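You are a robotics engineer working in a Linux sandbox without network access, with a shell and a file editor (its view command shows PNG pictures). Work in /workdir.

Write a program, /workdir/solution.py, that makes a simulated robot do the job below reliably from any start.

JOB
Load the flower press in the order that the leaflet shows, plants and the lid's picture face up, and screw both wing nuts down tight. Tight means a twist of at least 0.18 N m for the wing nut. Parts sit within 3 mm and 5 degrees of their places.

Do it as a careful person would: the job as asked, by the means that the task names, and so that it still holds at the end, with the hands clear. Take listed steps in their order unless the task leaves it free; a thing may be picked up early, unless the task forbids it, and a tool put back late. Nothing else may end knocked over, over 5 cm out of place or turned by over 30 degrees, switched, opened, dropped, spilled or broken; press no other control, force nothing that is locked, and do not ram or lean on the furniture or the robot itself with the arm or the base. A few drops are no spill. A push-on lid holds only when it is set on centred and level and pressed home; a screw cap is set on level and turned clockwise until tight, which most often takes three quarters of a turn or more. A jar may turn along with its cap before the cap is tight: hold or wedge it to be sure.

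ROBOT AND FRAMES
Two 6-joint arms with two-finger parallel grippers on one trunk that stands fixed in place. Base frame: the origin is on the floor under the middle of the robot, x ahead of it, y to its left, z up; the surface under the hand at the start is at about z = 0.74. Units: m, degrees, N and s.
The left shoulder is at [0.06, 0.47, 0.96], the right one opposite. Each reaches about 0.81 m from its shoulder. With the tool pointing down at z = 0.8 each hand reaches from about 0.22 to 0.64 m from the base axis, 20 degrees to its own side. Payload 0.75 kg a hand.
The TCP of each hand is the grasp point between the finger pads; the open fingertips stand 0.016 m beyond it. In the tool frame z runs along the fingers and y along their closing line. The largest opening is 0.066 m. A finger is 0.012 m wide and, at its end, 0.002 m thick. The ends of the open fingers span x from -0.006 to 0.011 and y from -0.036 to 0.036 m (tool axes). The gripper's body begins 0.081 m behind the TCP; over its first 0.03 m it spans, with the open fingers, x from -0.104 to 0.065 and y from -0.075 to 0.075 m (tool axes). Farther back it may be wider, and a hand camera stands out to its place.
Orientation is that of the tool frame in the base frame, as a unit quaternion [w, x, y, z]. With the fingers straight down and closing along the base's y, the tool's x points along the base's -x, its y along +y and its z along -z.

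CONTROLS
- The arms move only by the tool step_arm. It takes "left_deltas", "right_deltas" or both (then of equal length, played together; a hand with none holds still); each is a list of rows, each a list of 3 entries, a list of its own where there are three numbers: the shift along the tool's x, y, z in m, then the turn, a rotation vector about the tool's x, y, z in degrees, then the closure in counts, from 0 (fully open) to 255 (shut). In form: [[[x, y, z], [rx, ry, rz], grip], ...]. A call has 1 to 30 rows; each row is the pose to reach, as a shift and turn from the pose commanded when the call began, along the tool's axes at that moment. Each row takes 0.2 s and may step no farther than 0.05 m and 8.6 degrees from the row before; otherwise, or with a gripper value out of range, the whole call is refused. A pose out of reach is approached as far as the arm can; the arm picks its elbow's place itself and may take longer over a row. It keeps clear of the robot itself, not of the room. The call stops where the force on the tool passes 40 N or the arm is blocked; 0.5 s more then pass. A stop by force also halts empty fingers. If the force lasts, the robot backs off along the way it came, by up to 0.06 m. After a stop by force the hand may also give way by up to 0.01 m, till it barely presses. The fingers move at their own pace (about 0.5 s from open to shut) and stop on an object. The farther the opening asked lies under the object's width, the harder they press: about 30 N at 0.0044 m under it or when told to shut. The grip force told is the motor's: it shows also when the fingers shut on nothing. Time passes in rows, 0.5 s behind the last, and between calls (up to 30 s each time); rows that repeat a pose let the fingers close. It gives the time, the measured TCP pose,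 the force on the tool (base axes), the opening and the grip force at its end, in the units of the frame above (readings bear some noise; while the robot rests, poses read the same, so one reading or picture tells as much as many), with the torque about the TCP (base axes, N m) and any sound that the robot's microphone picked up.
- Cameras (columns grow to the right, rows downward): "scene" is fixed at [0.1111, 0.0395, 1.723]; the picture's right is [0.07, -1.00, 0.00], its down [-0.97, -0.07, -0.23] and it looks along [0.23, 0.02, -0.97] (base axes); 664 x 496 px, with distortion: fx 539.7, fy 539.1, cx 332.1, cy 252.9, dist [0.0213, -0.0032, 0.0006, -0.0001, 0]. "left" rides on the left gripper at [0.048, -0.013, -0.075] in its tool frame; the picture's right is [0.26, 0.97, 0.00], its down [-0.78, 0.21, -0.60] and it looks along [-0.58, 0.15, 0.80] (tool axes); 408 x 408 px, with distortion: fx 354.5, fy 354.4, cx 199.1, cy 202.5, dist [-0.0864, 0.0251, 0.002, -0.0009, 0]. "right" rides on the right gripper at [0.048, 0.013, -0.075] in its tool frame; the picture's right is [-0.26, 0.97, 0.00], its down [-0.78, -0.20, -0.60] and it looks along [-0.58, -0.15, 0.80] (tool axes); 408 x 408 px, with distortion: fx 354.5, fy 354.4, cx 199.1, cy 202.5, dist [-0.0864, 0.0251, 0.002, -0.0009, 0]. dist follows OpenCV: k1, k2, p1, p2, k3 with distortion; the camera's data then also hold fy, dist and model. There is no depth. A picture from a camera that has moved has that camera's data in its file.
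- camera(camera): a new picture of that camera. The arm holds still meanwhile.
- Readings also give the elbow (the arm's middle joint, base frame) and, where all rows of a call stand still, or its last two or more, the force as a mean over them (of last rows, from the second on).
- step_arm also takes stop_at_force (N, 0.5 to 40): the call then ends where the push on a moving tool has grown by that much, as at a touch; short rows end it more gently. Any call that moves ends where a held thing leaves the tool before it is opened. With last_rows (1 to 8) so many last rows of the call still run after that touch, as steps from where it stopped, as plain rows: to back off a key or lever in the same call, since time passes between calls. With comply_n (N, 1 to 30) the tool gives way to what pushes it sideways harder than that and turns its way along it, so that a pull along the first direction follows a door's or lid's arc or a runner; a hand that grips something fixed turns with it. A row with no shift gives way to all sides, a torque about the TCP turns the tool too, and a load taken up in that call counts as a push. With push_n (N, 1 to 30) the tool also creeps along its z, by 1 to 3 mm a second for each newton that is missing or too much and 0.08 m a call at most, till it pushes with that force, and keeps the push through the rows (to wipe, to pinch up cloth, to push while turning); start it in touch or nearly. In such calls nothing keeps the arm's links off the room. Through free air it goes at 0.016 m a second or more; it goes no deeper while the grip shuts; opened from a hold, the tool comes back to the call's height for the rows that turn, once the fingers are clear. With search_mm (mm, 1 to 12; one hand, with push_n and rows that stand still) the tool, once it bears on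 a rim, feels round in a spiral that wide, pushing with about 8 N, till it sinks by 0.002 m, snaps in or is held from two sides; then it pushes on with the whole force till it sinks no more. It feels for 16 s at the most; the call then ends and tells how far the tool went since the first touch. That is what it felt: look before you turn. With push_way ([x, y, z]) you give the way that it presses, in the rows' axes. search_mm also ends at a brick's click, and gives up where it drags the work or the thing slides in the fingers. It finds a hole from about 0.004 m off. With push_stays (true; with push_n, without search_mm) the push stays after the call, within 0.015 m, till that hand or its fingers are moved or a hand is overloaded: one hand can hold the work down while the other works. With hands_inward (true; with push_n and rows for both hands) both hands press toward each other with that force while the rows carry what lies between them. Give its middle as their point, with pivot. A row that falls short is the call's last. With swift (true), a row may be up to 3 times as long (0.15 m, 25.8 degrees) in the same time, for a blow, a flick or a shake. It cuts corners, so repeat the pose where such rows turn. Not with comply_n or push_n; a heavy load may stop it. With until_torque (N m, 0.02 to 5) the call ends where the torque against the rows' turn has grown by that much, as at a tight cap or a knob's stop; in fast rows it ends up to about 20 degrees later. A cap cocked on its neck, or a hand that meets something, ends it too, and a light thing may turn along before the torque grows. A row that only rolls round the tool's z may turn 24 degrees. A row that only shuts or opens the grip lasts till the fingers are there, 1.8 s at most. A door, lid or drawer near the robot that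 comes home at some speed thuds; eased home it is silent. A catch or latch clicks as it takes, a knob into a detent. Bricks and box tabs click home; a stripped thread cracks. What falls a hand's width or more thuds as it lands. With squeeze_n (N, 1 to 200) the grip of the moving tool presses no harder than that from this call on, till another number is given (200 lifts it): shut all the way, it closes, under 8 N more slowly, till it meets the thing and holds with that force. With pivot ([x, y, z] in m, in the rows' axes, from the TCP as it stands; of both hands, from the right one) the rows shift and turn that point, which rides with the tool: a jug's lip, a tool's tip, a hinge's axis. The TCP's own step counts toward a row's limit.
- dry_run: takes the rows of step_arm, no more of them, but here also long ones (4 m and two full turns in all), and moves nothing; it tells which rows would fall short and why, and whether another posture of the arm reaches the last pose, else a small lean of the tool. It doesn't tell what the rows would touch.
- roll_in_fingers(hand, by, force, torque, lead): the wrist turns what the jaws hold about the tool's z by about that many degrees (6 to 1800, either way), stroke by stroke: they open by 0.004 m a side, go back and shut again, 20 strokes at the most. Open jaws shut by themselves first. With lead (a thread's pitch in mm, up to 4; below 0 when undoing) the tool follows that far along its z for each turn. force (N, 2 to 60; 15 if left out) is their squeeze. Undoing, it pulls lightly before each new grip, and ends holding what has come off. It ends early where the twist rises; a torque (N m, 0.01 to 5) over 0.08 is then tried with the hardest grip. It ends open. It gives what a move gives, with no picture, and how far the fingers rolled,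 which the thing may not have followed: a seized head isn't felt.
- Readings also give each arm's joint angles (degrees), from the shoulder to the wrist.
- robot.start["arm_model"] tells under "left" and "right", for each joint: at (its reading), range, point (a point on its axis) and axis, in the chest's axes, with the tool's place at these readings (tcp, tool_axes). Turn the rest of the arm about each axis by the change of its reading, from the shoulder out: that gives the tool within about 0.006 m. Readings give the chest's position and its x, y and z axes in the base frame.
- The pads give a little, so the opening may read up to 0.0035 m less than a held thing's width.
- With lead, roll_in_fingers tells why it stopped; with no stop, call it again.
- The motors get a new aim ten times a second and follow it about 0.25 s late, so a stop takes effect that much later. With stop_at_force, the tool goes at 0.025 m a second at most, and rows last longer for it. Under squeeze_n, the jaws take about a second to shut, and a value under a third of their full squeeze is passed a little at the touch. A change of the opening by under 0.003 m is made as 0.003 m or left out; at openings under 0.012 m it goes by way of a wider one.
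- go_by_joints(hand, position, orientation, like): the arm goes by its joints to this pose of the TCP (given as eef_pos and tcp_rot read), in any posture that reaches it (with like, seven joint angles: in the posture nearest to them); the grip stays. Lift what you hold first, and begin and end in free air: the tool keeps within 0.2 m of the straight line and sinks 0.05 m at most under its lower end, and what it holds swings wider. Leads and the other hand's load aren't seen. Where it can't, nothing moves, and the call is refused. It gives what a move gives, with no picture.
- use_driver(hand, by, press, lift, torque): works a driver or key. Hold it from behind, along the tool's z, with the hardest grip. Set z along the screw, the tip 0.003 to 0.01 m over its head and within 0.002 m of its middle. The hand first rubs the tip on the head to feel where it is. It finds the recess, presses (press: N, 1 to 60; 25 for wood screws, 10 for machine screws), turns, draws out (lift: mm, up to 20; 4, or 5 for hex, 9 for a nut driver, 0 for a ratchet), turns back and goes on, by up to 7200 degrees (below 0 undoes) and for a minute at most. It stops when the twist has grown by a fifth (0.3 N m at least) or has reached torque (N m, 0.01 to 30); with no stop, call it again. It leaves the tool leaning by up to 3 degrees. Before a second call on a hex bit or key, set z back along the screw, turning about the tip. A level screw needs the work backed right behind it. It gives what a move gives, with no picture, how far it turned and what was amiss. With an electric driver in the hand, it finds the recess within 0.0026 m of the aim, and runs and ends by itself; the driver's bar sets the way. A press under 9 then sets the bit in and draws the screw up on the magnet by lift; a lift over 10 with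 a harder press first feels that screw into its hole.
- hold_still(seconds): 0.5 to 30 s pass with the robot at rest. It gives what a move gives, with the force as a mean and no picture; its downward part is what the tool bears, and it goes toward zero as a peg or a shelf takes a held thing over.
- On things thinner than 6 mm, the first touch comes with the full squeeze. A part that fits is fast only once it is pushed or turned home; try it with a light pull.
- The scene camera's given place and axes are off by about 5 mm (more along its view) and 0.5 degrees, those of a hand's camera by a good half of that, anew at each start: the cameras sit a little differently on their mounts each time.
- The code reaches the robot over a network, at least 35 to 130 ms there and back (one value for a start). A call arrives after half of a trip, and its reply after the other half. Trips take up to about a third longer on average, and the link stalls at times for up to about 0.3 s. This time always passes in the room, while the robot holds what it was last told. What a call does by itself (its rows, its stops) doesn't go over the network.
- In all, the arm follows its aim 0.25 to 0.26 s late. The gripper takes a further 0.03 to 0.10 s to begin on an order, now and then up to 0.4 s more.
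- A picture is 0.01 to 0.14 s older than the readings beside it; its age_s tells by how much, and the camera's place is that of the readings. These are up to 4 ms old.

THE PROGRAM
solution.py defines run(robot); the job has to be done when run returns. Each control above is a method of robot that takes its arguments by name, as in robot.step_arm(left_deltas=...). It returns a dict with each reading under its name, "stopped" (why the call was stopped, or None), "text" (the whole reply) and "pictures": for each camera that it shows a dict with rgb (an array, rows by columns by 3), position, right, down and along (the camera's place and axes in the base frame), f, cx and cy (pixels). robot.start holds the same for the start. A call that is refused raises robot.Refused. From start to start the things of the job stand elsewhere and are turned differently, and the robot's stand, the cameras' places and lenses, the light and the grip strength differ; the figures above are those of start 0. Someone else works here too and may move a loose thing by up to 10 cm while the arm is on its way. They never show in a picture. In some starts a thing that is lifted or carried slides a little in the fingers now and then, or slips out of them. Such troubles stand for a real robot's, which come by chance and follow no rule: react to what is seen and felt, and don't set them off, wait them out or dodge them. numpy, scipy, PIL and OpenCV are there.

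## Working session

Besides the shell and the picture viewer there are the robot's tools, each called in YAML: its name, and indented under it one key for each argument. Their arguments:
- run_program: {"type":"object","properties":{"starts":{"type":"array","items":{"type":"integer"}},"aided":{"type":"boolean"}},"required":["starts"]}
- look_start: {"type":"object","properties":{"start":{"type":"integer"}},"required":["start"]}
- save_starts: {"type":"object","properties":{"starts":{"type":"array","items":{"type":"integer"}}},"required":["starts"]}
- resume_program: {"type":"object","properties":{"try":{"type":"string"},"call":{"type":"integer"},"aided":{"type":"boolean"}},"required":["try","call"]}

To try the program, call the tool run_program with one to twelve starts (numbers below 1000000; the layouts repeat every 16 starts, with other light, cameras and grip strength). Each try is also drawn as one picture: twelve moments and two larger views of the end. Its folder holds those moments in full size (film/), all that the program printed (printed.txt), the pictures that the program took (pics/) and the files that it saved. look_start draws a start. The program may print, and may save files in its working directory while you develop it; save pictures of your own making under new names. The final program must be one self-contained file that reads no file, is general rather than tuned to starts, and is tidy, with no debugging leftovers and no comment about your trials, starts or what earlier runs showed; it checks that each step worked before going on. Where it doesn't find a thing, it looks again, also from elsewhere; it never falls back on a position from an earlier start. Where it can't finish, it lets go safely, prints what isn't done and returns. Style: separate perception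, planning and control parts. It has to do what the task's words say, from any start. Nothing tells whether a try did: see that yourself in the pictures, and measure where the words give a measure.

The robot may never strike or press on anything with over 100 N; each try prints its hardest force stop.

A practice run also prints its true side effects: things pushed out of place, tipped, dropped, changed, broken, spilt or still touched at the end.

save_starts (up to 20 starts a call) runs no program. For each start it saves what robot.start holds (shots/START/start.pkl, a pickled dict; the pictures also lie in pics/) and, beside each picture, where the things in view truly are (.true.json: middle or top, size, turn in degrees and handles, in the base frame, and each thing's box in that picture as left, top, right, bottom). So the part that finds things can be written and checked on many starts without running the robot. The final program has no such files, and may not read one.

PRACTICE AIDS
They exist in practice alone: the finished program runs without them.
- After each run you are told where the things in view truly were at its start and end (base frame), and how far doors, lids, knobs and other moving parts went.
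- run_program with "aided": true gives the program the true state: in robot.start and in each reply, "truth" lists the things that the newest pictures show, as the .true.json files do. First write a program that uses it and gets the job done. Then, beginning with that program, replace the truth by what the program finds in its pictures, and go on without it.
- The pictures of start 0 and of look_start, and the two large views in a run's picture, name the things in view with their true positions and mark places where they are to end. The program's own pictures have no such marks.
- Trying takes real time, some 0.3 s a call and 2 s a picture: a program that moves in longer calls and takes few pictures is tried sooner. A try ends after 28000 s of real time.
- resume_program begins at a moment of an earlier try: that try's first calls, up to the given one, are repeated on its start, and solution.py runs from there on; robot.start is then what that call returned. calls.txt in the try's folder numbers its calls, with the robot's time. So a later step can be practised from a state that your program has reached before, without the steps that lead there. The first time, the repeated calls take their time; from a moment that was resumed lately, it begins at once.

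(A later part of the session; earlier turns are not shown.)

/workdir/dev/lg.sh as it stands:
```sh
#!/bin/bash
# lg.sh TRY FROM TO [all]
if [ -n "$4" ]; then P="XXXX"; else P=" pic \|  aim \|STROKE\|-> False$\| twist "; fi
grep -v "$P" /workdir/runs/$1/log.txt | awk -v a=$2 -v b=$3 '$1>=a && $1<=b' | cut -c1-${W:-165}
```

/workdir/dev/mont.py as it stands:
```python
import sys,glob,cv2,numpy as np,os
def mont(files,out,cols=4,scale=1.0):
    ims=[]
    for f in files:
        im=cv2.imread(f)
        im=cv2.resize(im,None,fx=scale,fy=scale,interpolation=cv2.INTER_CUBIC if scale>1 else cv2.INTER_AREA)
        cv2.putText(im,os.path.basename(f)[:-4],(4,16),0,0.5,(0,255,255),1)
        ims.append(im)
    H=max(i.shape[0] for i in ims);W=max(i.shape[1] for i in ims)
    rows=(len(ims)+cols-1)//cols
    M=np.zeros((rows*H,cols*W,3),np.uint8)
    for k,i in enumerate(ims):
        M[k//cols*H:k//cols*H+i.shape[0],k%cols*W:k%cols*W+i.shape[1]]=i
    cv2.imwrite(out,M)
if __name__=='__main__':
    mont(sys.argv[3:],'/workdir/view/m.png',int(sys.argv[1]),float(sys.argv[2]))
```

```bash
cd /workdir; W=220 dev/lg.sh 040_start18 750 5000 | grep -v "miss " | cut -c1-220 | head -120; cat runs/040_start18/printed.txt | tail -20
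```

```text
 753 1740        vs nut[ 2 -1  1] y0 t93/94
 753 1740    SET_DOWN nut@[ 419 -146  797] t93 grip(right w40 lean76 x-0 c5.6)->[ 321 -149  749] t21 lean55
 756 1761      TEXT stopped in row 24 (right hand): the held thing left the tool; the commanded pose is now the measured one
 756 1761      !! the right arm was stopped in row 24 (right hand): the held thing left the tool; the commanded pose is now the measured one
 756 1761    !! the right arm was stopped in row 24 (right hand): the held thing left the tool; the commanded pose is now the measured one
 756 1761  PRINT Trying again, as the right arm was stopped in row 24 (right hand): the held thing left the tool; the commanded pose is now the measured one
 756 1761  RECOVER
 762 1770  SURVEY
 784 1834    FIND_PRESS 
 784 1834    -> True
 784 1834  => base@[506  43 758] t0 nut@[407 251 745] t3 nut@[ 254 -133  747] t96
 784 1834    vs nut[-2  0 -1] y-1 t3/0 nut[ 2 -2 -1] y6 t96/96
 784 1834  EXAMINE nut@[407 251 745] t3
 790 1862  => nut@[407 250 746] t0
 790 1862    vs nut[-2 -1  0] y0 t0/0
 790 1862  EXAMINE nut@[ 254 -133  747] t96
 798 1886  => nut@[ 255 -131  749] t96
 798 1886    vs nut[ 2 -1  1] y0 t96/96
 798 1886  MOVE_NUT nut@[ 255 -131  749] t96 right
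 798 1886    TAKE nut@[ 255 -131  749] t96 grip(right w40 lean60 x-0 c5.2)->[ 324 -153  747] t7 lean53
 802 1894        vs nut[ 2 -1  1] y1 t95/96
 804 1897        vs nut[ 2 -2  1] y1 t95/96
 812 1906        vs nut[ 1 -2  1] y-0 t95/96
 812 1906    SET_DOWN nut@[ 254 -133  793] t95 grip(right w40 lean59 x1 c2.6)->[ 323 -151  747] t7 lean52
 815 1916        vs nut[ 2 -3  0] y3 t7/8
 820 1924  EXAMINE nut@[ 323 -151  747] t7
 826 1939  => nut@[ 325 -149  746] t0
 826 1939    vs nut[2 0 0] y1 t0/0
 826 1939  START_NUT nut@[407 250 746] t0 0 left
 826 1939    TAKE nut@[407 250 746] t0 grip(left w40 lean0 x0 c0.0)
 832 1955        vs nut[-1  0  0] y0 t0/0
 834 1958        vs nut[-1  0  0] y0 t1/0
 844 1968        vs nut[ 0  0 -1] y0 t2/0
 844 1968    HOLD_OVER_BOLTS nut@[407 250 791] t2 grip(left w40 lean0 x0 c0.0) [-76.   0.  34.] 
 850 1988        vs base[0 1 0] y1 t0/0 nut[-1  1 -1] y1 t1/2
 855 1996        vs nut[0 1 0] y0 t1/2
 858 1998      vs nut[0 0 0] y0 t0/1 base[1 2 0] y0 t0/1
 858 1998    AT [ 1.1  0.1 -0.1] True
 864 2023  SCREW_DOWN 0 left
 865 2023      vs base[0 0 0] y1 t0/0 nut[0 0 0] y1 t0/0
 868 2030      vs base[0 0 0] y1 t0/0 nut[0 0 0] y1 t0/0
 873 2047      vs base[0 0 0] y0 t0/0 nut[0 0 0] y1 t0/0
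 876 2055      vs base[0 0 0] y0 t0/0 nut[0 0 0] y1 t0/0
 885 2073      vs base[6 0 0] y5 t0/0 nut[-1  0  0] y0 t0/0
 888 2080      vs base[6 1 0] y5 t0/0 nut[-1  1  0] y0 t0/0
 894 2099      vs base[21 -3  0] y16 t0/0 nut[0 0 0] y1 t0/0
 897 2107      vs base[21 -2  0] y16 t0/0 nut[0 1 0] y1 t0/0
 906 2129      vs base[20 -4  0] y16 t0/0 nut[ 0  0 -1] y0 t0/0
 909 2136      vs base[20 -3  0] y16 t0/0 nut[0 1 0] y0 t0/0
 915 2154      vs base[20 -3  0] y16 t0/0 nut[-1  0  0] y0 t0/0
 918 2162      vs base[20 -2  0] y16 t0/0 nut[-1  1  0] y0 t0/0
 927 2180      vs base[20 -3  0] y15 t0/0 nut[-1  0 -1] y1 t1/0
 930 2188      vs base[20 -2  0] y15 t0/0 nut[-1  1  0] y1 t0/0
 937 2205      vs base[19 -3  0] y15 t0/0 nut[-1  0  0] y0 t1/0
 940 2212      vs base[19 -2  0] y15 t0/0 nut[-1  1  0] y0 t0/0
 949 2234      vs base[20 -3  0] y16 t0/0 nut[-1  0 -1] y0 t0/0
 952 2241      vs base[20 -2  0] y16 t0/0 nut[-1  1 -1] y0 t0/0
 959 2260      vs base[20 -3  0] y16 t0/0 nut[ 0  0 -1] y1 t0/0
 962 2267      vs base[20 -2  0] y16 t0/0 nut[0 1 0] y1 t0/0
 968 2279      TEXT stopped in row 11 (left hand): the torque grew by the amount asked; the commanded pose is now the measured one
 968 2279    -> True
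 968 2279    TIGHTEN grip(left w40 lean0 x0 c0.0)
 981 2294    -> True
 988 2306    FIND_PRESS 
 988 2306    -> True
 989 2306      vs nut[-1  1 -1] y1 t0/0
 989 2306  SLIDE_PRESS [ 80. -30.   0.]
 995 2321      vs base[-1  0  0] y1 t0/0
 997 2323      vs base[-1  0  0] y1 t0/0
1011 2350    FIND_PRESS 
1011 2350    -> True
1011 2350  START_NUT nut@[ 325 -150  746] t0 1 right
1011 2350    TAKE nut@[ 325 -150  746] t0 grip(right w40 lean0 x0 c0.0)
1018 2369        vs nut[1 0 0] y1 t0/0
1020 2371        vs nut[1 0 0] y1 t0/0
1029 2380        vs nut[ 2 -1  0] y0 t1/0
1029 2380    HOLD_OVER_BOLTS nut@[ 326 -149  792] t1 grip(right w40 lean0 x0 c0.0) [76.  0. 34.] 
1035 2400        vs base[0 0 0] y0 t0/0 nut[ 2  0 -1] y-0 t0/1
1040 2408        vs nut[ 1 -1 -1] y0 t0/1
1043 2411      vs nut[ 2 -1 -2] y-1 t1/1 base[0 0 0] y1 t0/0
1043 2411    AT [ 0.8  0.5 -2.2] True
1045 2420    !! the right arm cannot reach
1045 2420  PRINT Trying again, as the right arm cannot reach
1045 2420  RECOVER
1050 2432    TEXT stopped in row 18 (right hand): the held thing left the tool; the commanded pose is now the measured one
1050 2432    PRINT While letting go: the right arm was stopped in row 18 (right hand): the held thing left the tool; the commanded pose is now the measured one
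1055 2446  SURVEY
1077 2508    FIND_PRESS 
1077 2508    !! the press is not to be seen
1077 2508  PRINT Trying again, as the press is not to be seen
1077 2508  RECOVER
1083 2522  SURVEY
1104 2582    FIND_PRESS 
1104 2582    !! the press is not to be seen
1104 2582  PRINT Trying again, as the press is not to be seen
1104 2582  RECOVER
1110 2596  SURVEY
1131 2651    FIND_PRESS 
1131 2651    !! the press is not to be seen
1131 2651  PRINT Trying again, as the press is not to be seen
1131 2651  RECOVER
1137 2665  SURVEY
1158 2722    FIND_PRESS 
1158 2722    !! the press is not to be seen
1158 2722  PRINT Trying again, as the press is not to be seen
1158 2722  RECOVER
1164 2736  SURVEY
1186 2797    FIND_PRESS 
1186 2797    !! the press is not to be seen
1186 2797  PRINT Trying again, as the press is not to be seen
1186 2797  RECOVER
1194 2814  PRINT Not done: tighten the right wing nut; put the press back in its place.
1194 2814  PRINT calls 1194 robot s 2814 real s 3159 cpu 471
Trying again, as the lid is not where it was
Trying again, as the lid is not where it was
Trying again, as the lid is not where it was
Trying again, as the lid is not where it was
Trying again, as the lid is not where it was
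Trying again, as a wing nut has turned in the fingers
Trying again, as a wing nut has turned in the fingers
Trying again, as the right arm was stopped in row 24 (right hand): the held thing left the tool; the commanded pose is now the measured one
Trying again, as the right arm cannot reach
While letting go: the right arm was stopped in row 18 (right hand): the held thing left the tool; the commanded pose is now the measured one
Trying again, as the press is not to be seen
Trying again, as the press is not to be seen
Trying again, as the press is not to be seen
Trying again, as the press is not to be seen
Trying again, as the press is not to be seen
Not done: tighten the right wing nut; put the press back in its place.
calls 1194 robot s 2814 real s 3159 cpu 471
```

```bash
cd /workdir; W=220 dev/lg.sh 040_start17 0 5000 | grep -v "miss \| vs \|SEAT\|-> True\|FIND_PRESS" | cut -c1-200 | head -130; cat runs/040_start17/printed.txt | tail -20
```

```text
   0    0  SURVEY
  23   68  => base@[504 142 758] t0 lid@[587  26 767] t0 card@[418 258 759] t0 card@[330 259 759] t0 card@[590 256 759] t0 fern@[416  28 757] t0 pansy@[328  29 757] t0 nut@[438 392 748] t97 nut@[502  
  23   68  LOAD grip(left w56 lean8 x0 c1.1)->[504 142 762] t0 lean8 card@[418 258 759] t0
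  23   68    TAKE card@[418 258 759] t0 grip(left w56 lean8 x0 c1.1)->[504 142 762] t0 lean8
  36  111    HOLD_OVER_BOLTS card@[421 258 805] t0 grip(left w56 lean8 x0 c1.1)->[504 142 762] t0 lean8 [ 0.  0. 38.] 
  54  148    AT [ 0.8  0.9 -3.1  0.8  0.8 -3.7] True
  59  155  LOAD grip(left w56 lean8 x0 c1.1)->[506 142 764] t0 lean8 pansy@[328  29 757] t0
  59  155    TAKE pansy@[328  29 757] t0 grip(left w56 lean8 x0 c1.1)->[506 142 764] t0 lean8
  74  180    HOLD_OVER_BOLTS pansy@[327  29 802] t0 grip(left w56 lean8 x0 c1.1)->[506 142 764] t0 lean8 [ 0.  0. 36.] 
  89  209    AT [ 0.2  0.1 -5.2  0.2  0.9 -4.8] True
  94  216  LOAD grip(left w56 lean8 x0 c1.2)->[508 141 768] t0 lean8 card@[330 259 759] t0
  94  216    TAKE card@[330 259 759] t0 grip(left w56 lean8 x0 c1.2)->[508 141 768] t0 lean8
 111  245    HOLD_OVER_BOLTS card@[327 259 805] t0 grip(left w56 lean8 x0 c1.2)->[508 141 768] t0 lean8 [ 0. -0. 38.] 
 131  288    AT [ 0.3  1.  -3.8  0.3  1.4 -3.7] True
 136  295  LOAD grip(left w56 lean8 x0 c1.2)->[511 139 770] t0 lean8 fern@[416  28 757] t0
 136  295    TAKE fern@[416  28 757] t0 grip(left w56 lean8 x0 c1.2)->[511 139 770] t0 lean8
 155  328    HOLD_OVER_BOLTS fern@[415  28 799] t0 grip(left w56 lean8 x0 c1.2)->[511 139 770] t0 lean8 [ 0. -0. 36.] 
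 180  380    AT [ 0.8  0.1 -2.9  0.8  0.1 -3.3] True
 185  387  LOAD grip(left w56 lean8 x0 c1.3)->[513 138 774] t0 lean8 card@[590 256 759] t0
 185  387    TAKE card@[590 256 759] t0 grip(left w56 lean8 x0 c1.3)->[513 138 774] t0 lean8
 200  413    HOLD_OVER_BOLTS card@[591 257 801] t1 grip(left w56 lean8 x0 c1.3)->[513 138 774] t0 lean8 [ 0. -0. 38.] 
 217  448    AT [ 0.7  0.5 -3.9  0.7  1.  -3.9] True
 222  454  PUT_ASIDE lid@[588  26 767] t0 10.954274568419748
 222  454    TAKE lid@[588  26 767] t0 grip(left w56 lean40 x-60 c6.1)->[418 258 767] t0 lean40
 241  498    SET_DOWN lid@[588  26 806] t0 grip(left w56 lean40 x-60 c6.1)->[418 258 767] t0 lean40
 249  514  SURVEY
 270  572  => base@[515 137 758] t0 lid@[419 257 767] t0 nut@[502  -9 753] t91 nut@[437 391 750] t92
 270  572  LOAD grip(left w56 lean8 x0 c1.2)->[515 137 786] t0 lean8 lid@[419 257 767] t0
 270  572    TAKE lid@[419 257 767] t0 grip(left w56 lean8 x0 c1.2)->[515 137 786] t0 lean8
 283  604    HOLD_OVER_BOLTS lid@[419 257 811] t1 grip(left w56 lean8 x0 c1.2)->[515 137 786] t0 lean8 [ 0. -0. 46.] 
 302  645    AT [ 0.   0.4 -2.4  0.   0.3 -2.5] True
 307  652  EXAMINE nut@[502 -10 754] t96
 316  680  => nut@[503 -10 755] t92
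 316  680  EXAMINE nut@[438 395 746] t96
 324  704  => nut@[436 392 748] t99
 324  704  MOVE_NUT nut@[503 -10 754] t92 left
 324  704    TAKE nut@[503 -10 754] t92 grip(right w40 lean50 x1 c4.3)->[372 143 747] t7 lean43
 342  737    SET_DOWN nut@[501 -13 793] t97 grip(right w40 lean52 x-0 c2.2)->[371  58 747] t7 lean45
 350  756  EXAMINE nut@[371  58 747] t7
 359  785  => nut@[370  58 746] t0
 359  785  MOVE_NUT nut@[436 393 749] t99 left
 359  785    TAKE nut@[436 393 749] t99 grip(left w40 lean81 x0 c12.7)->[418 286 758] t21 lean60
 377  817    SET_DOWN nut@[436 394 791] t93 grip(left w40 lean77 x-1 c5.7)->[419 346 749] t21 lean56
 386  835  EXAMINE nut@[419 346 749] t21
 392  848  => nut@[415 349 746] t0
 392  848  START_NUT nut@[370  58 746] t0 0 left
 392  848    TAKE nut@[370  58 746] t0 grip(left w40 lean0 x0 c0.0)
 396  856      _SEARCH nut@[370  58 746] t0 [369.9  57.8 746. ] 
 396  856      !! the nut is not where it was
 396  856    !! the nut is not where it was
 396  856  PRINT Trying again, as the nut is not where it was
 396  856  RECOVER
 402  867  SURVEY
 425  933  => base@[516 137 758] t0 nut@[415 349 747] t2 nut@[419 138 746] t5
 425  933  EXAMINE nut@[415 349 747] t2
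 431  955  => nut@[415 349 746] t0
 431  955  EXAMINE nut@[420 138 747] t3
 436  968  => nut@[420 138 746] t0
 436  968  START_NUT nut@[415 349 746] t0 0 left
 436  968    TAKE nut@[415 349 746] t0 grip(left w40 lean0 x0 c0.0)
 450  989    HOLD_OVER_BOLTS nut@[419 351 792] t1 grip(left w40 lean0 x0 c0.0) [-76.   0.  34.] 
 467 1028    AT [ 0.1 -0.1 -0.8] True
 473 1052  SCREW_DOWN 0 left
 570 1320      TEXT stopped in row 18 (left hand): the torque grew by the amount asked; the commanded pose is now the measured one
 570 1320    TIGHTEN grip(left w40 lean0 x0 c0.0)
 585 1339    !! the nut binds before it is down
 585 1339  PRINT Trying again, as the nut binds before it is down
 585 1339  RECOVER
 591 1352  SURVEY
 613 1412  => base@[492 154 758] t0 nut@[420 139 746] t5 nut@[520 224 787] t9
 613 1412  EXAMINE nut@[420 139 746] t5
 620 1447  => nut@[420 138 746] t0
 620 1447  EXAMINE nut@[520 225 786] t4
 625 1460  => nut@[519 225 785] t0
 625 1460  SCREW_DOWN 0 left
 638 1481      TEXT stopped in row 3 (left hand): the torque grew by the amount asked; the commanded pose is now the measured one
 638 1481    TIGHTEN grip(left w40 lean0 x0 c0.0)
 648 1494    !! the nut binds before it is down
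 648 1494  PRINT Trying again, as the nut binds before it is down
 648 1494  RECOVER
 654 1505  SURVEY
 677 1570  => base@[493 155 758] t0 nut@[522 225 787] t3 nut@[419 138 747] t4
 677 1570  EXAMINE nut@[522 225 787] t3
 683 1602  => nut@[521 226 786] t1
 683 1602  EXAMINE nut@[420 140 747] t5
 689 1617  => nut@[420 139 746] t0
 689 1617  SCREW_DOWN 0 left
 702 1636      TEXT stopped in row 3 (left hand): the torque grew by the amount asked; the commanded pose is now the measured one
 702 1636    TIGHTEN grip(left w40 lean0 x0 c0.0)
 710 1645    _SEARCH nut@[519 226 786] t0 [519.5 226.2 786.3] 
 719 1663      TEXT stopped in row 2 (left hand): the torque grew by the amount asked; the commanded pose is now the measured one
 719 1663    TIGHTEN grip(left w40 lean0 x0 c0.0)
 725 1670      TEXT stopped in row 3 (left hand): the held thing left the tool; the commanded pose is now the measured one
 725 1670      !! the left arm was stopped in row 3 (left hand): the held thing left the tool; the commanded pose is now the measured one
 725 1670    !! the left arm was stopped in row 3 (left hand): the held thing left the tool; the commanded pose is now the measured one
 725 1670  PRINT Trying again, as the left arm was stopped in row 3 (left hand): the held thing left the tool; the commanded pose is now the measured one
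 725 1670  RECOVER
 731 1679  SURVEY
 753 1746  => base@[497 145 758] t0 nut@[419 139 746] t5 nut@[527 215 786] t7
 753 1746  EXAMINE nut@[419 139 746] t5
 761 1786  => nut@[420 138 746] t0
 761 1786  EXAMINE nut@[528 216 786] t7
 766 1798  => nut@[525 216 786] t1
 766 1798  SCREW_DOWN 0 left
 782 1824      TEXT stopped in row 3 (left hand): the torque grew by the amount asked; the commanded pose is now the measured one
 782 1824    TIGHTEN grip(left w40 lean0 x0 c0.0)
 790 1833    _SEARCH nut@[525 216 786] t0 [525.2 216.3 786.2] 
 799 1851      TEXT stopped in row 3 (left hand): the torque grew by the amount asked; the commanded pose is now the measured one
 799 1851    TIGHTEN grip(left w40 lean0 x0 c0.0)
 849 1910      TEXT stopped in row 3 (left hand): the torque grew by the amount asked; the commanded pose is now the measured one
 849 1910    TIGHTEN grip(left w40 lean0 x0 c0.0)
 856 1918    _SEARCH nut@[529 221 786] t0 [528.6 220.9 786. ] 
 864 1929      TEXT stopped in row 2 (left hand): the torque grew by the amount asked; the commanded pose is now the measured one
 864 1929    TIGHTEN grip(left w40 lean0 x0 c0.0)
 874 1942  START_NUT nut@[420 139 746] t0 1 left
 874 1942    TAKE nut@[420 139 746] t0 grip(left w40 lean0 x0 c0.0)
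 889 1962    HOLD_OVER_BOLTS nut@[417 141 790] t1 grip(left w40 lean0 x0 c0.0) [76.  0. 34.] 
 903 1991    _SEARCH base@[501 151 758] t0 [500.9 151.1 758. ] 
 903 1991    !! the base is not where it was
 903 1991  PRINT Trying again, as the base is not where it was
 903 1991  RECOVER
 907 2009    TEXT stops so far: 1, the hardest at 40 N stopped in row 11 (left hand): the force on the tool passed its limit at 40 N (the readings are from after the stop); the commanded pose is now t
 907 2009    PRINT While letting go: the left arm was stopped in row 11 (left hand): the force on the tool passed its limit at 40 N (the readings are from after the stop); the commanded pose is now th
 913 2019  SURVEY
 935 2085    !! the press is not to be seen
 935 2085  PRINT Trying again, as the press is not to be seen
 935 2085  RECOVER
 941 2099  SURVEY
 963 2164    !! the press is not to be seen
 963 2164  PRINT Trying again, as the press is not to be seen
Trying again, as the nut is not where it was
Trying again, as the nut binds before it is down
Trying again, as the nut binds before it is down
Trying again, as the left arm was stopped in row 3 (left hand): the held thing left the tool; the commanded pose is now the measured one
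Trying again, as the base is not where it was
While letting go: the left arm was stopped in row 11 (left hand): the force on the tool passed its limit at 40 N (the readings are from after the stop); the commanded pose is now the measured one
Trying again, as the press is not to be seen
Trying again, as the press is not to be seen
Trying again, as the press is not to be seen
Trying again, as the press is not to be seen
Trying again, as the press is not to be seen
Not done: tighten the right wing nut; put the press back in its place.
calls 1053 robot s 2393 real s 3173 cpu 377
```

```bash
cd /workdir; W=220 dev/lg.sh 040_start17 560 725 a | grep -v "miss \|SEAT" | awk '($1<=590)||($1>=625&&$1<=650)||($1>=689)' | cut -c1-200 | head -150
```

```text
 561 1300    pic left 0.90 179 | nut 78/85 nut 37/37
 561 1300      vs base[18 -4  0] y13 t0/0 nut[ 1 -1  0] y0 t0/0
 564 1307    pic left 0.94 145 | nut 100/103
 564 1307      vs base[18 -3  0] y13 t0/0 nut[ 1 -1  0] y0 t0/0
 569 1314    STROKE left
 570 1320      TEXT stopped in row 18 (left hand): the torque grew by the amount asked; the commanded pose is now the measured one
 570 1320    -> True
 570 1320    TIGHTEN grip(left w40 lean0 x0 c0.0)
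 572 1322      twist 0.19 roll 21 gap 38.4 [-0.5, -0.9, 0.0]
 573 1323      twist 0.27 roll 18 gap 38.4 [-0.9, -0.6, -0.4]
 574 1324      twist 0.29 roll 14 gap 38.4 [0.7, -2.0, -0.3]
 575 1326      twist 0.36 roll 10 gap 38.4 [2.8, -0.7, -0.3]
 576 1327      twist 0.35 roll 6 gap 38.4 [2.0, -1.3, -0.4]
 577 1328      twist 0.37 roll 2 gap 38.4 [0.9, -0.6, 0.0]
 578 1329      twist 0.39 roll -2 gap 38.4 [1.1, -0.3, 0.0]
 578 1329    -> True
 584 1339    pic left 0.89 271 | nut 78/100
 584 1339    pic scene 0.90 567 | nut 56/112
 584 1339    FIND_PRESS 
 584 1339    -> True
 585 1339    pic left 0.80 419 | lid 105/127 nut 64/103 nut 74/100
 585 1339      vs nut[1 0 2] y-2 t1/0
 585 1339    !! the nut binds before it is down
 585 1339  PRINT Trying again, as the nut binds before it is down
 585 1339  RECOVER
 625 1460    pic left 0.83 362 | base 16/61 lid 68/77 nut 89/93 nut 84/98
 625 1460  => nut@[519 225 785] t0
 625 1460    vs nut[ 0  0 -1] y-1 t0/0
 625 1460  SCREW_DOWN 0 left
 630 1472    pic left 0.81 165 | lid 14/34 nut 70/86
 630 1472    pic scene 0.90 656 | base 61/63 lid 101/102 nut 53/112 nut 2/15
 630 1472      vs base[-1  0  0] y-1 t0/0
 632 1474    pic left 0.89 167 | lid 21/34 nut 79/85
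 632 1474      vs base[-1  0  0] y-1 t0/0
 635 1478    pic left 0.85 161 | base 12/16 lid 19/38 nut 80/85
 636 1478    pic left 0.85 160 | base 12/16 lid 20/38 nut 79/85
 636 1478      vs base[-1  0  0] y-1 t0/0 nut[1 0 0] y-1 t1/0
 637 1480    STROKE left
 638 1481      TEXT stopped in row 3 (left hand): the torque grew by the amount asked; the commanded pose is now the measured one
 638 1481    -> True
 638 1481    TIGHTEN grip(left w40 lean0 x0 c0.0)
 640 1483      twist 0.32 roll -4 gap 38.4 [1.2, -1.3, 0.6]
 641 1484      twist 0.45 roll -8 gap 38.4 [0.3, -1.3, -0.7]
 641 1484    -> True
 647 1494    pic left 0.85 245 | nut 64/102
 647 1494    pic scene 0.89 558 | nut 55/112
 647 1494    FIND_PRESS 
 647 1494    -> True
 648 1494    pic left 0.81 420 | lid 105/126 nut 70/102 nut 62/101
 648 1494      vs nut[0 1 2] y-1 t1/0
 648 1494    !! the nut binds before it is down
 648 1494  PRINT Trying again, as the nut binds before it is down
 648 1494  RECOVER
 689 1617    pic left 0.81 181 | lid 37/38 nut 70/109
 689 1617  => nut@[420 139 746] t0
 689 1617    vs nut[-1  1  0] y-1 t0/0
 689 1617  SCREW_DOWN 0 left
 694 1628    pic left 0.91 195 | lid 38/41 nut 75/85
 694 1628    pic scene 0.89 672 | base 60/63 lid 105/105 nut 11/33 nut 56/111
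 694 1628      vs base[-1  0  0] y-1 t0/0
 696 1630    pic left 0.89 191 | lid 39/41 nut 82/103
 696 1630      vs base[-2  0  0] y-1 t0/0
 699 1633    pic left 0.83 168 | base 13/16 lid 32/37 nut 77/103
 700 1633    pic left 0.85 172 | base 13/15 lid 30/37 nut 82/103
 700 1633      vs base[-2  0  0] y-1 t0/0 nut[1 0 1] y-0 t1/0
 701 1636    STROKE left
 702 1636      TEXT stopped in row 3 (left hand): the torque grew by the amount asked; the commanded pose is now the measured one
 702 1636    -> True
 702 1636    TIGHTEN grip(left w40 lean0 x0 c0.0)
 704 1639      twist 0.13 roll -8 gap 38.4 [-0.9, 0.2, -1.4]
 705 1640      twist 0.34 roll -12 gap 38.4 [0.1, -0.4, -1.4]
 706 1641      twist 0.30 roll -16 gap 38.4 [0.7, 0.0, -0.8]
 707 1642      twist 0.27 roll -20 gap 38.4 [2.0, -0.6, -0.3]
 708 1644      twist 0.24 roll -24 gap 37.6 [3.3, -1.0, 0.4]
 708 1644    -> False
 710 1645    pic left 0.75 106 | base 14/28 lid 21/38
 710 1645    _SEARCH nut@[519 226 786] t0 [519.5 226.2 786.3] 
 710 1645    -> True
 710 1645    pic left 0.79 178 | base 14/28 lid 23/45 nut 73/82
 710 1645      vs base[-7  3  0] y-1 t0/0 nut[ 2 -1 -1] y-0 t1/0
 713 1654    pic left 0.81 264 | base 10/40 lid 10/40 nut 84/84
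 713 1654      vs base[-8  4  0] y-1 t0/0 nut[ 1 -1 -1] y-0 t1/0
 718 1662    STROKE left
 719 1663      TEXT stopped in row 2 (left hand): the torque grew by the amount asked; the commanded pose is now the measured one
 719 1663    -> True
 719 1663    TIGHTEN grip(left w40 lean0 x0 c0.0)
 721 1665      twist 0.39 roll 168 gap 38.4 [0.4, -0.5, -1.4]
 722 1666      twist 0.30 roll 164 gap 38.4 [0.2, 0.0, -0.7]
 723 1667      twist 0.35 roll 160 gap 38.4 [-1.1, 0.4, -1.6]
 724 1669      twist 0.26 roll 156 gap 38.0 [-0.8, 0.4, -2.5]
 725 1670      TEXT stopped in row 3 (left hand): the held thing left the tool; the commanded pose is now the measured one
 725 1670      !! the left arm was stopped in row 3 (left hand): the held thing left the tool; the commanded pose is now the measured one
 725 1670    !! the left arm was stopped in row 3 (left hand): the held thing left the tool; the commanded pose is now the measured one
 725 1670  PRINT Trying again, as the left arm was stopped in row 3 (left hand): the held thing left the tool; the commanded pose is now the measured one
 725 1670  RECOVER
```

```bash
cd /workdir; ls runs/040_start17 | grep -v "^v0\|^s0\|^survey" ; ls runs/040_start17/film; ls runs/040_start17 | grep "^v0[589]" | tr '\n' ' '
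```

```text
calls.txt
film
film.png
log.txt
moves.txt
pics
printed.txt
prof.out
solution.py
v1002_left.jpg
v1004_left.jpg
v1006_left.jpg
v1011_right.jpg
v1014_right.jpg
v1016_right.jpg
v1027_scene.jpg
v1030_left.jpg
v1032_left.jpg
v1034_left.jpg
v1039_right.jpg
v1041_right.jpg
v1043_right.jpg
00_0s.png
01_100s.png
02_216s.png
03_478s.png
04_724s.png
05_924s.png
06_1221s.png
07_1494s.png
08_1779s.png
09_1949s.png
10_2181s.png
11_2393s.png
v0500_left.jpg v0505_left.jpg v0508_left.jpg v0513_left.jpg v0516_left.jpg v0521_left.jpg v0524_left.jpg v0529_left.jpg v0532_left.jpg v0537_left.jpg v0540_left.jpg v0549_left.jpg v0552_left.jpg v0561_left.jpg v0564_left.jpg v0583_left.jpg v0584_scene.jpg v0585_left.jpg v0595_scene.jpg v0598_left.jpg v0841_left.jpg v0843_left.jpg v0856_left.jpg v0858_left.jpg v0872_left.jpg v0873_scene.jpg v0874_left.jpg v0877_left.jpg v0878_scene.jpg v0880_left.jpg v0885_left.jpg v0887_left.jpg v0889_left.jpg v0894_left.jpg v0895_right.jpg v0899_left.jpg v0900_right.jpg v0902_left.jpg v0903_right.jpg v0917_scene.jpg v0920_left.jpg v0922_left.jpg v0924_left.jpg v0929_right.jpg v0931_right.jpg v0933_right.jpg v0944_scene.jpg v0947_left.jpg v0949_left.jpg v0951_left.jpg v0956_right.jpg v0958_right.jpg v0961_right.jpg v0972_scene.jpg v0975_left.jpg v0977_left.jpg v0979_left.jpg v0984_right.jpg v0986_right.jpg v0988_right.jpg v0999_scene.jpg 
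```

```bash
cd /workdir; W=220 dev/lg.sh 040_start17 780 915 a | grep -v "SEAT" | cut -c1-170 | head -150; cd runs/040_start17; python3 ../../dev/mont.py 3 0.7 v0585_left.jpg v0874_left.jpg v0894_left.jpg v0900_right.jpg v0903_right.jpg v0917_scene.jpg
```

```text
 780 1821    pic left 0.82 158 | lid 33/39 nut 73/102
 780 1821      vs base[-2  1  0] y-1 t0/0 nut[0 0 1] y-1 t1/0
 781 1823    STROKE left
 782 1824      TEXT stopped in row 3 (left hand): the torque grew by the amount asked; the commanded pose is now the measured one
 782 1824    -> True
 782 1824    TIGHTEN grip(left w40 lean0 x0 c0.0)
 784 1827      twist 0.20 roll -13 gap 38.4 [-0.8, 0.7, -0.5]
 785 1828      twist 0.31 roll -16 gap 38.4 [2.3, -0.8, 0.0]
 786 1829      twist 0.30 roll -20 gap 38.4 [2.3, -1.8, 1.6]
 787 1830      twist 0.28 roll -24 gap 38.4 [3.9, -2.3, 2.0]
 788 1832      twist 0.19 roll -28 gap 37.6 [4.3, -2.6, 1.7]
 788 1832    -> False
 790 1833    pic left 0.76 122 | base 14/31 lid 21/42
 790 1833    _SEARCH nut@[525 216 786] t0 [525.2 216.3 786.2] 
 790 1833    -> True
 790 1833    pic left 0.78 188 | base 14/30 lid 21/45 nut 67/79
 790 1833      vs base[-4  2  0] y-0 t0/0 nut[ 1 -1 -2] y2 t2/0
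 793 1842    pic left 0.72 246 | base 12/41 lid 9/40 nut 43/81
 793 1842      vs base[-5  2  0] y-0 t0/0 nut[ 0 -1 -2] y2 t2/0
 798 1850    STROKE left
 799 1851      TEXT stopped in row 3 (left hand): the torque grew by the amount asked; the commanded pose is now the measured one
 799 1851    -> True
 799 1851    TIGHTEN grip(left w40 lean0 x0 c0.0)
 801 1854      twist 0.17 roll 166 gap 37.2 [1.0, -1.0, -0.6]
 802 1855      twist 0.09 roll 162 gap 37.2 [1.2, -1.0, -0.8]
 803 1856      twist 0.17 roll 158 gap 37.2 [0.5, -1.6, 0.0]
 804 1857      twist 0.12 roll 154 gap 36.8 [-0.9, -0.4, 0.4]
 805 1858      twist 0.12 roll 150 gap 36.8 [0.0, 0.7, 0.5]
 806 1860      twist 0.15 roll 146 gap 36.8 [1.5, 0.4, -0.1]
 807 1861      twist 0.17 roll 142 gap 36.8 [-1.9, 0.0, 0.3]
 808 1862      twist 0.19 roll 138 gap 36.8 [1.7, -0.3, 0.2]
 809 1863      twist 0.16 roll 134 gap 36.8 [-0.7, -1.0, 0.1]
 810 1864      twist 0.14 roll 129 gap 36.8 [-0.9, 0.7, -0.2]
 811 1866      twist 0.15 roll 125 gap 36.8 [1.9, -0.4, -0.7]
 812 1867      twist 0.15 roll 121 gap 36.8 [1.8, -0.5, 1.2]
 813 1868      twist 0.13 roll 117 gap 36.8 [-0.5, -0.5, -0.3]
 814 1869      twist 0.10 roll 113 gap 36.8 [-3.3, 1.3, 0.7]
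 815 1870      twist 0.06 roll 109 gap 36.8 [-2.0, 2.8, -0.1]
 816 1872      twist 0.09 roll 104 gap 36.8 [-0.9, 0.5, 0.1]
 817 1873      twist 0.13 roll 101 gap 36.8 [-3.4, 1.5, 0.4]
 818 1874      twist 0.09 roll 97 gap 36.8 [-1.0, 2.1, 0.3]
 819 1875      twist 0.11 roll 92 gap 36.8 [-1.9, 2.2, -0.4]
 820 1876      twist 0.09 roll 88 gap 36.8 [-3.5, 1.7, -0.4]
 821 1878      twist 0.08 roll 84 gap 36.8 [-4.0, 0.9, 0.8]
 822 1879      twist 0.06 roll 80 gap 36.8 [-1.6, 1.4, -0.1]
 823 1880      twist 0.07 roll 76 gap 36.8 [-2.9, 1.5, 0.1]
 824 1881      twist 0.07 roll 72 gap 36.8 [-2.7, 0.8, 0.4]
 825 1882      twist 0.12 roll 68 gap 36.8 [-4.2, 2.9, -0.2]
 826 1883      twist 0.15 roll 64 gap 36.8 [-3.2, 2.3, 0.7]
 827 1885      twist 0.12 roll 60 gap 36.8 [-4.1, 2.5, -0.1]
 828 1886      twist 0.14 roll 56 gap 36.8 [-1.8, 1.2, -0.3]
 829 1887      twist 0.09 roll 52 gap 36.8 [-2.7, 1.4, -0.9]
 830 1888      twist 0.08 roll 48 gap 36.8 [-3.6, 0.8, 0.5]
 831 1889      twist 0.11 roll 44 gap 36.8 [-4.3, 2.3, 0.6]
 832 1890      twist 0.05 roll 39 gap 36.8 [-2.7, 2.8, 0.4]
 833 1892      twist 0.07 roll 36 gap 36.8 [-3.8, 1.0, 0.4]
 834 1893      twist 0.11 roll 32 gap 36.8 [-1.0, 0.9, 0.0]
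 835 1894      twist 0.44 roll 29 gap 36.8 [-2.8, 0.4, -0.3]
 836 1895      twist 0.03 roll 24 gap 36.8 [-2.0, 1.4, 0.0]
 837 1896      twist 0.05 roll 20 gap 36.8 [-3.4, 1.6, 0.0]
 838 1898      twist 0.09 roll 16 gap 36.8 [-2.1, 1.1, 0.0]
 839 1899      twist 0.14 roll 12 gap 36.8 [-3.5, 2.4, 0.8]
 839 1899    -> False
 841 1900    pic left 0.68 127 | lid 27/30 nut 59/103
 841 1900      vs base[-1  1  0] y-0 t0/0 nut[0 0 1] y-5 t1/0
 843 1902    pic left 0.68 128 | lid 24/32 nut 55/103
 843 1902      vs base[-1  1  0] y-0 t0/0 nut[1 0 0] y-4 t1/0
 848 1909    STROKE left
 849 1910      TEXT stopped in row 3 (left hand): the torque grew by the amount asked; the commanded pose is now the measured one
 849 1910    -> True
 849 1910    TIGHTEN grip(left w40 lean0 x0 c0.0)
 851 1913      twist 0.14 roll 10 gap 38.4 [0.5, -1.5, 0.9]
 852 1914      twist 0.28 roll 7 gap 38.4 [0.2, -0.4, -1.4]
 853 1915      twist 0.21 roll 3 gap 38.4 [-1.9, 0.8, -1.1]
 854 1916      twist 0.19 roll -1 gap 37.6 [1.4, 0.3, -1.0]
 854 1916    -> False
 856 1918    pic left 0.77 74 | base 10/16 lid 23/36
 856 1918    _SEARCH nut@[529 221 786] t0 [528.6 220.9 786. ] 
 856 1918    -> True
 856 1918    pic left 0.80 142 | base 11/17 lid 23/34 nut 68/84
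 856 1918      vs base[-4  2  0] y0 t0/0 nut[ 1  0 -1] y-2 t4/0
 858 1920    pic left 0.77 131 | lid 8/28 nut 72/87
 858 1920      vs base[-4  2  0] y0 t0/0 nut[ 1  0 -1] y-1 t4/0
 863 1928    STROKE left
 864 1929      TEXT stopped in row 2 (left hand): the torque grew by the amount asked; the commanded pose is now the measured one
 864 1929    -> True
 864 1929    TIGHTEN grip(left w40 lean0 x0 c0.0)
 866 1931      twist 0.43 roll 9 gap 38.4 [-1.7, -0.7, -0.5]
 867 1932      twist 0.32 roll 5 gap 38.4 [-3.2, 1.0, -2.6]
 867 1932    -> True
 873 1942    pic left 0.91 262 | nut 87/102
 873 1942    pic scene 0.91 562 | nut 63/111
 873 1942    FIND_PRESS 
 873 1942    -> True
 874 1942    pic left 0.70 366 | lid 105/126 nut 61/102 nut 53/103
 874 1942      vs nut[1 0 2] y0 t1/0
 874 1942  START_NUT nut@[420 139 746] t0 1 left
 874 1942    TAKE nut@[420 139 746] t0 grip(left w40 lean0 x0 c0.0)
 878 1949      pic left 0.86 200 | lid 41/48 nut 81/102
 878 1949      pic scene 0.98 433 | base 12/17 nut 15/16
 878 1949        vs nut[1 1 0] y-1 t0/0
 880 1952      pic left 0.86 188 | lid 40/48 nut 87/103
 880 1952        vs nut[1 1 0] y-1 t1/0
 885 1957      pic left 0.88 110 | lid 20/20 nut 88/103
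 887 1960      pic left 0.95 92 | nut 78/80
 889 1962      pic left 0.96 180 | lid 35/38 nut 79/80
 889 1962        vs nut[0 0 1] y-0 t1/0
 889 1962    HOLD_OVER_BOLTS nut@[417 141 790] t1 grip(left w40 lean0 x0 c0.0) [76.  0. 34.] 
 895 1979      pic left 0.95 274 | lid 51/60 nut 74/80
 895 1979      pic right 0.91 432 | lid 81/99 nut 72/79 nut 53/60
 895 1979        vs base[-2  1  0] y-1 t0/0 nut[-1  0  0] y-0 t0/1
 897 1985        aim [-0.5 -5.3 -1.7] 10.69
 898 1988        aim [ 0.   0.2 -0.1] 0.35
 900 1988      pic left 0.97 240 | lid 45/49 nut 75/79
 900 1988      pic right 0.88 322 | lid 70/89 nut 61/80 nut 53/60
 900 1988        vs nut[-1  0  0] y-1 t1/0
 900 1988      miss [-0. -0. -0.] 0.06
 903 1991    pic left 0.88 204 | lid 16/42 nut 78/80
 903 1991    pic right 0.81 233 | lid 29/76 nut 72/80
 903 1991    _SEARCH base@[501 151 758] t0 [500.9 151.1 758. ] 
 903 1991      FIND_PRESS 
 903 1991      -> False
 903 1991    -> False
 903 1991      vs nut[-1  0 -1] y0 t2/1 base[ 1 -1 -1] y-4 t0/1
 903 1991    !! the base is not where it was
 903 1991  PRINT Trying again, as the base is not where it was
 903 1991  RECOVER
 907 2009    TEXT stops so far: 1, the hardest at 40 N stopped in row 11 (left hand): the force on the tool passed its limit at 40 N (the readings are from after the stop
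 907 2009    PRINT While letting go: the left arm was stopped in row 11 (left hand): the force on the tool passed its limit at 40 N (the readings are from after the stop)
 913 2019  SURVEY
```

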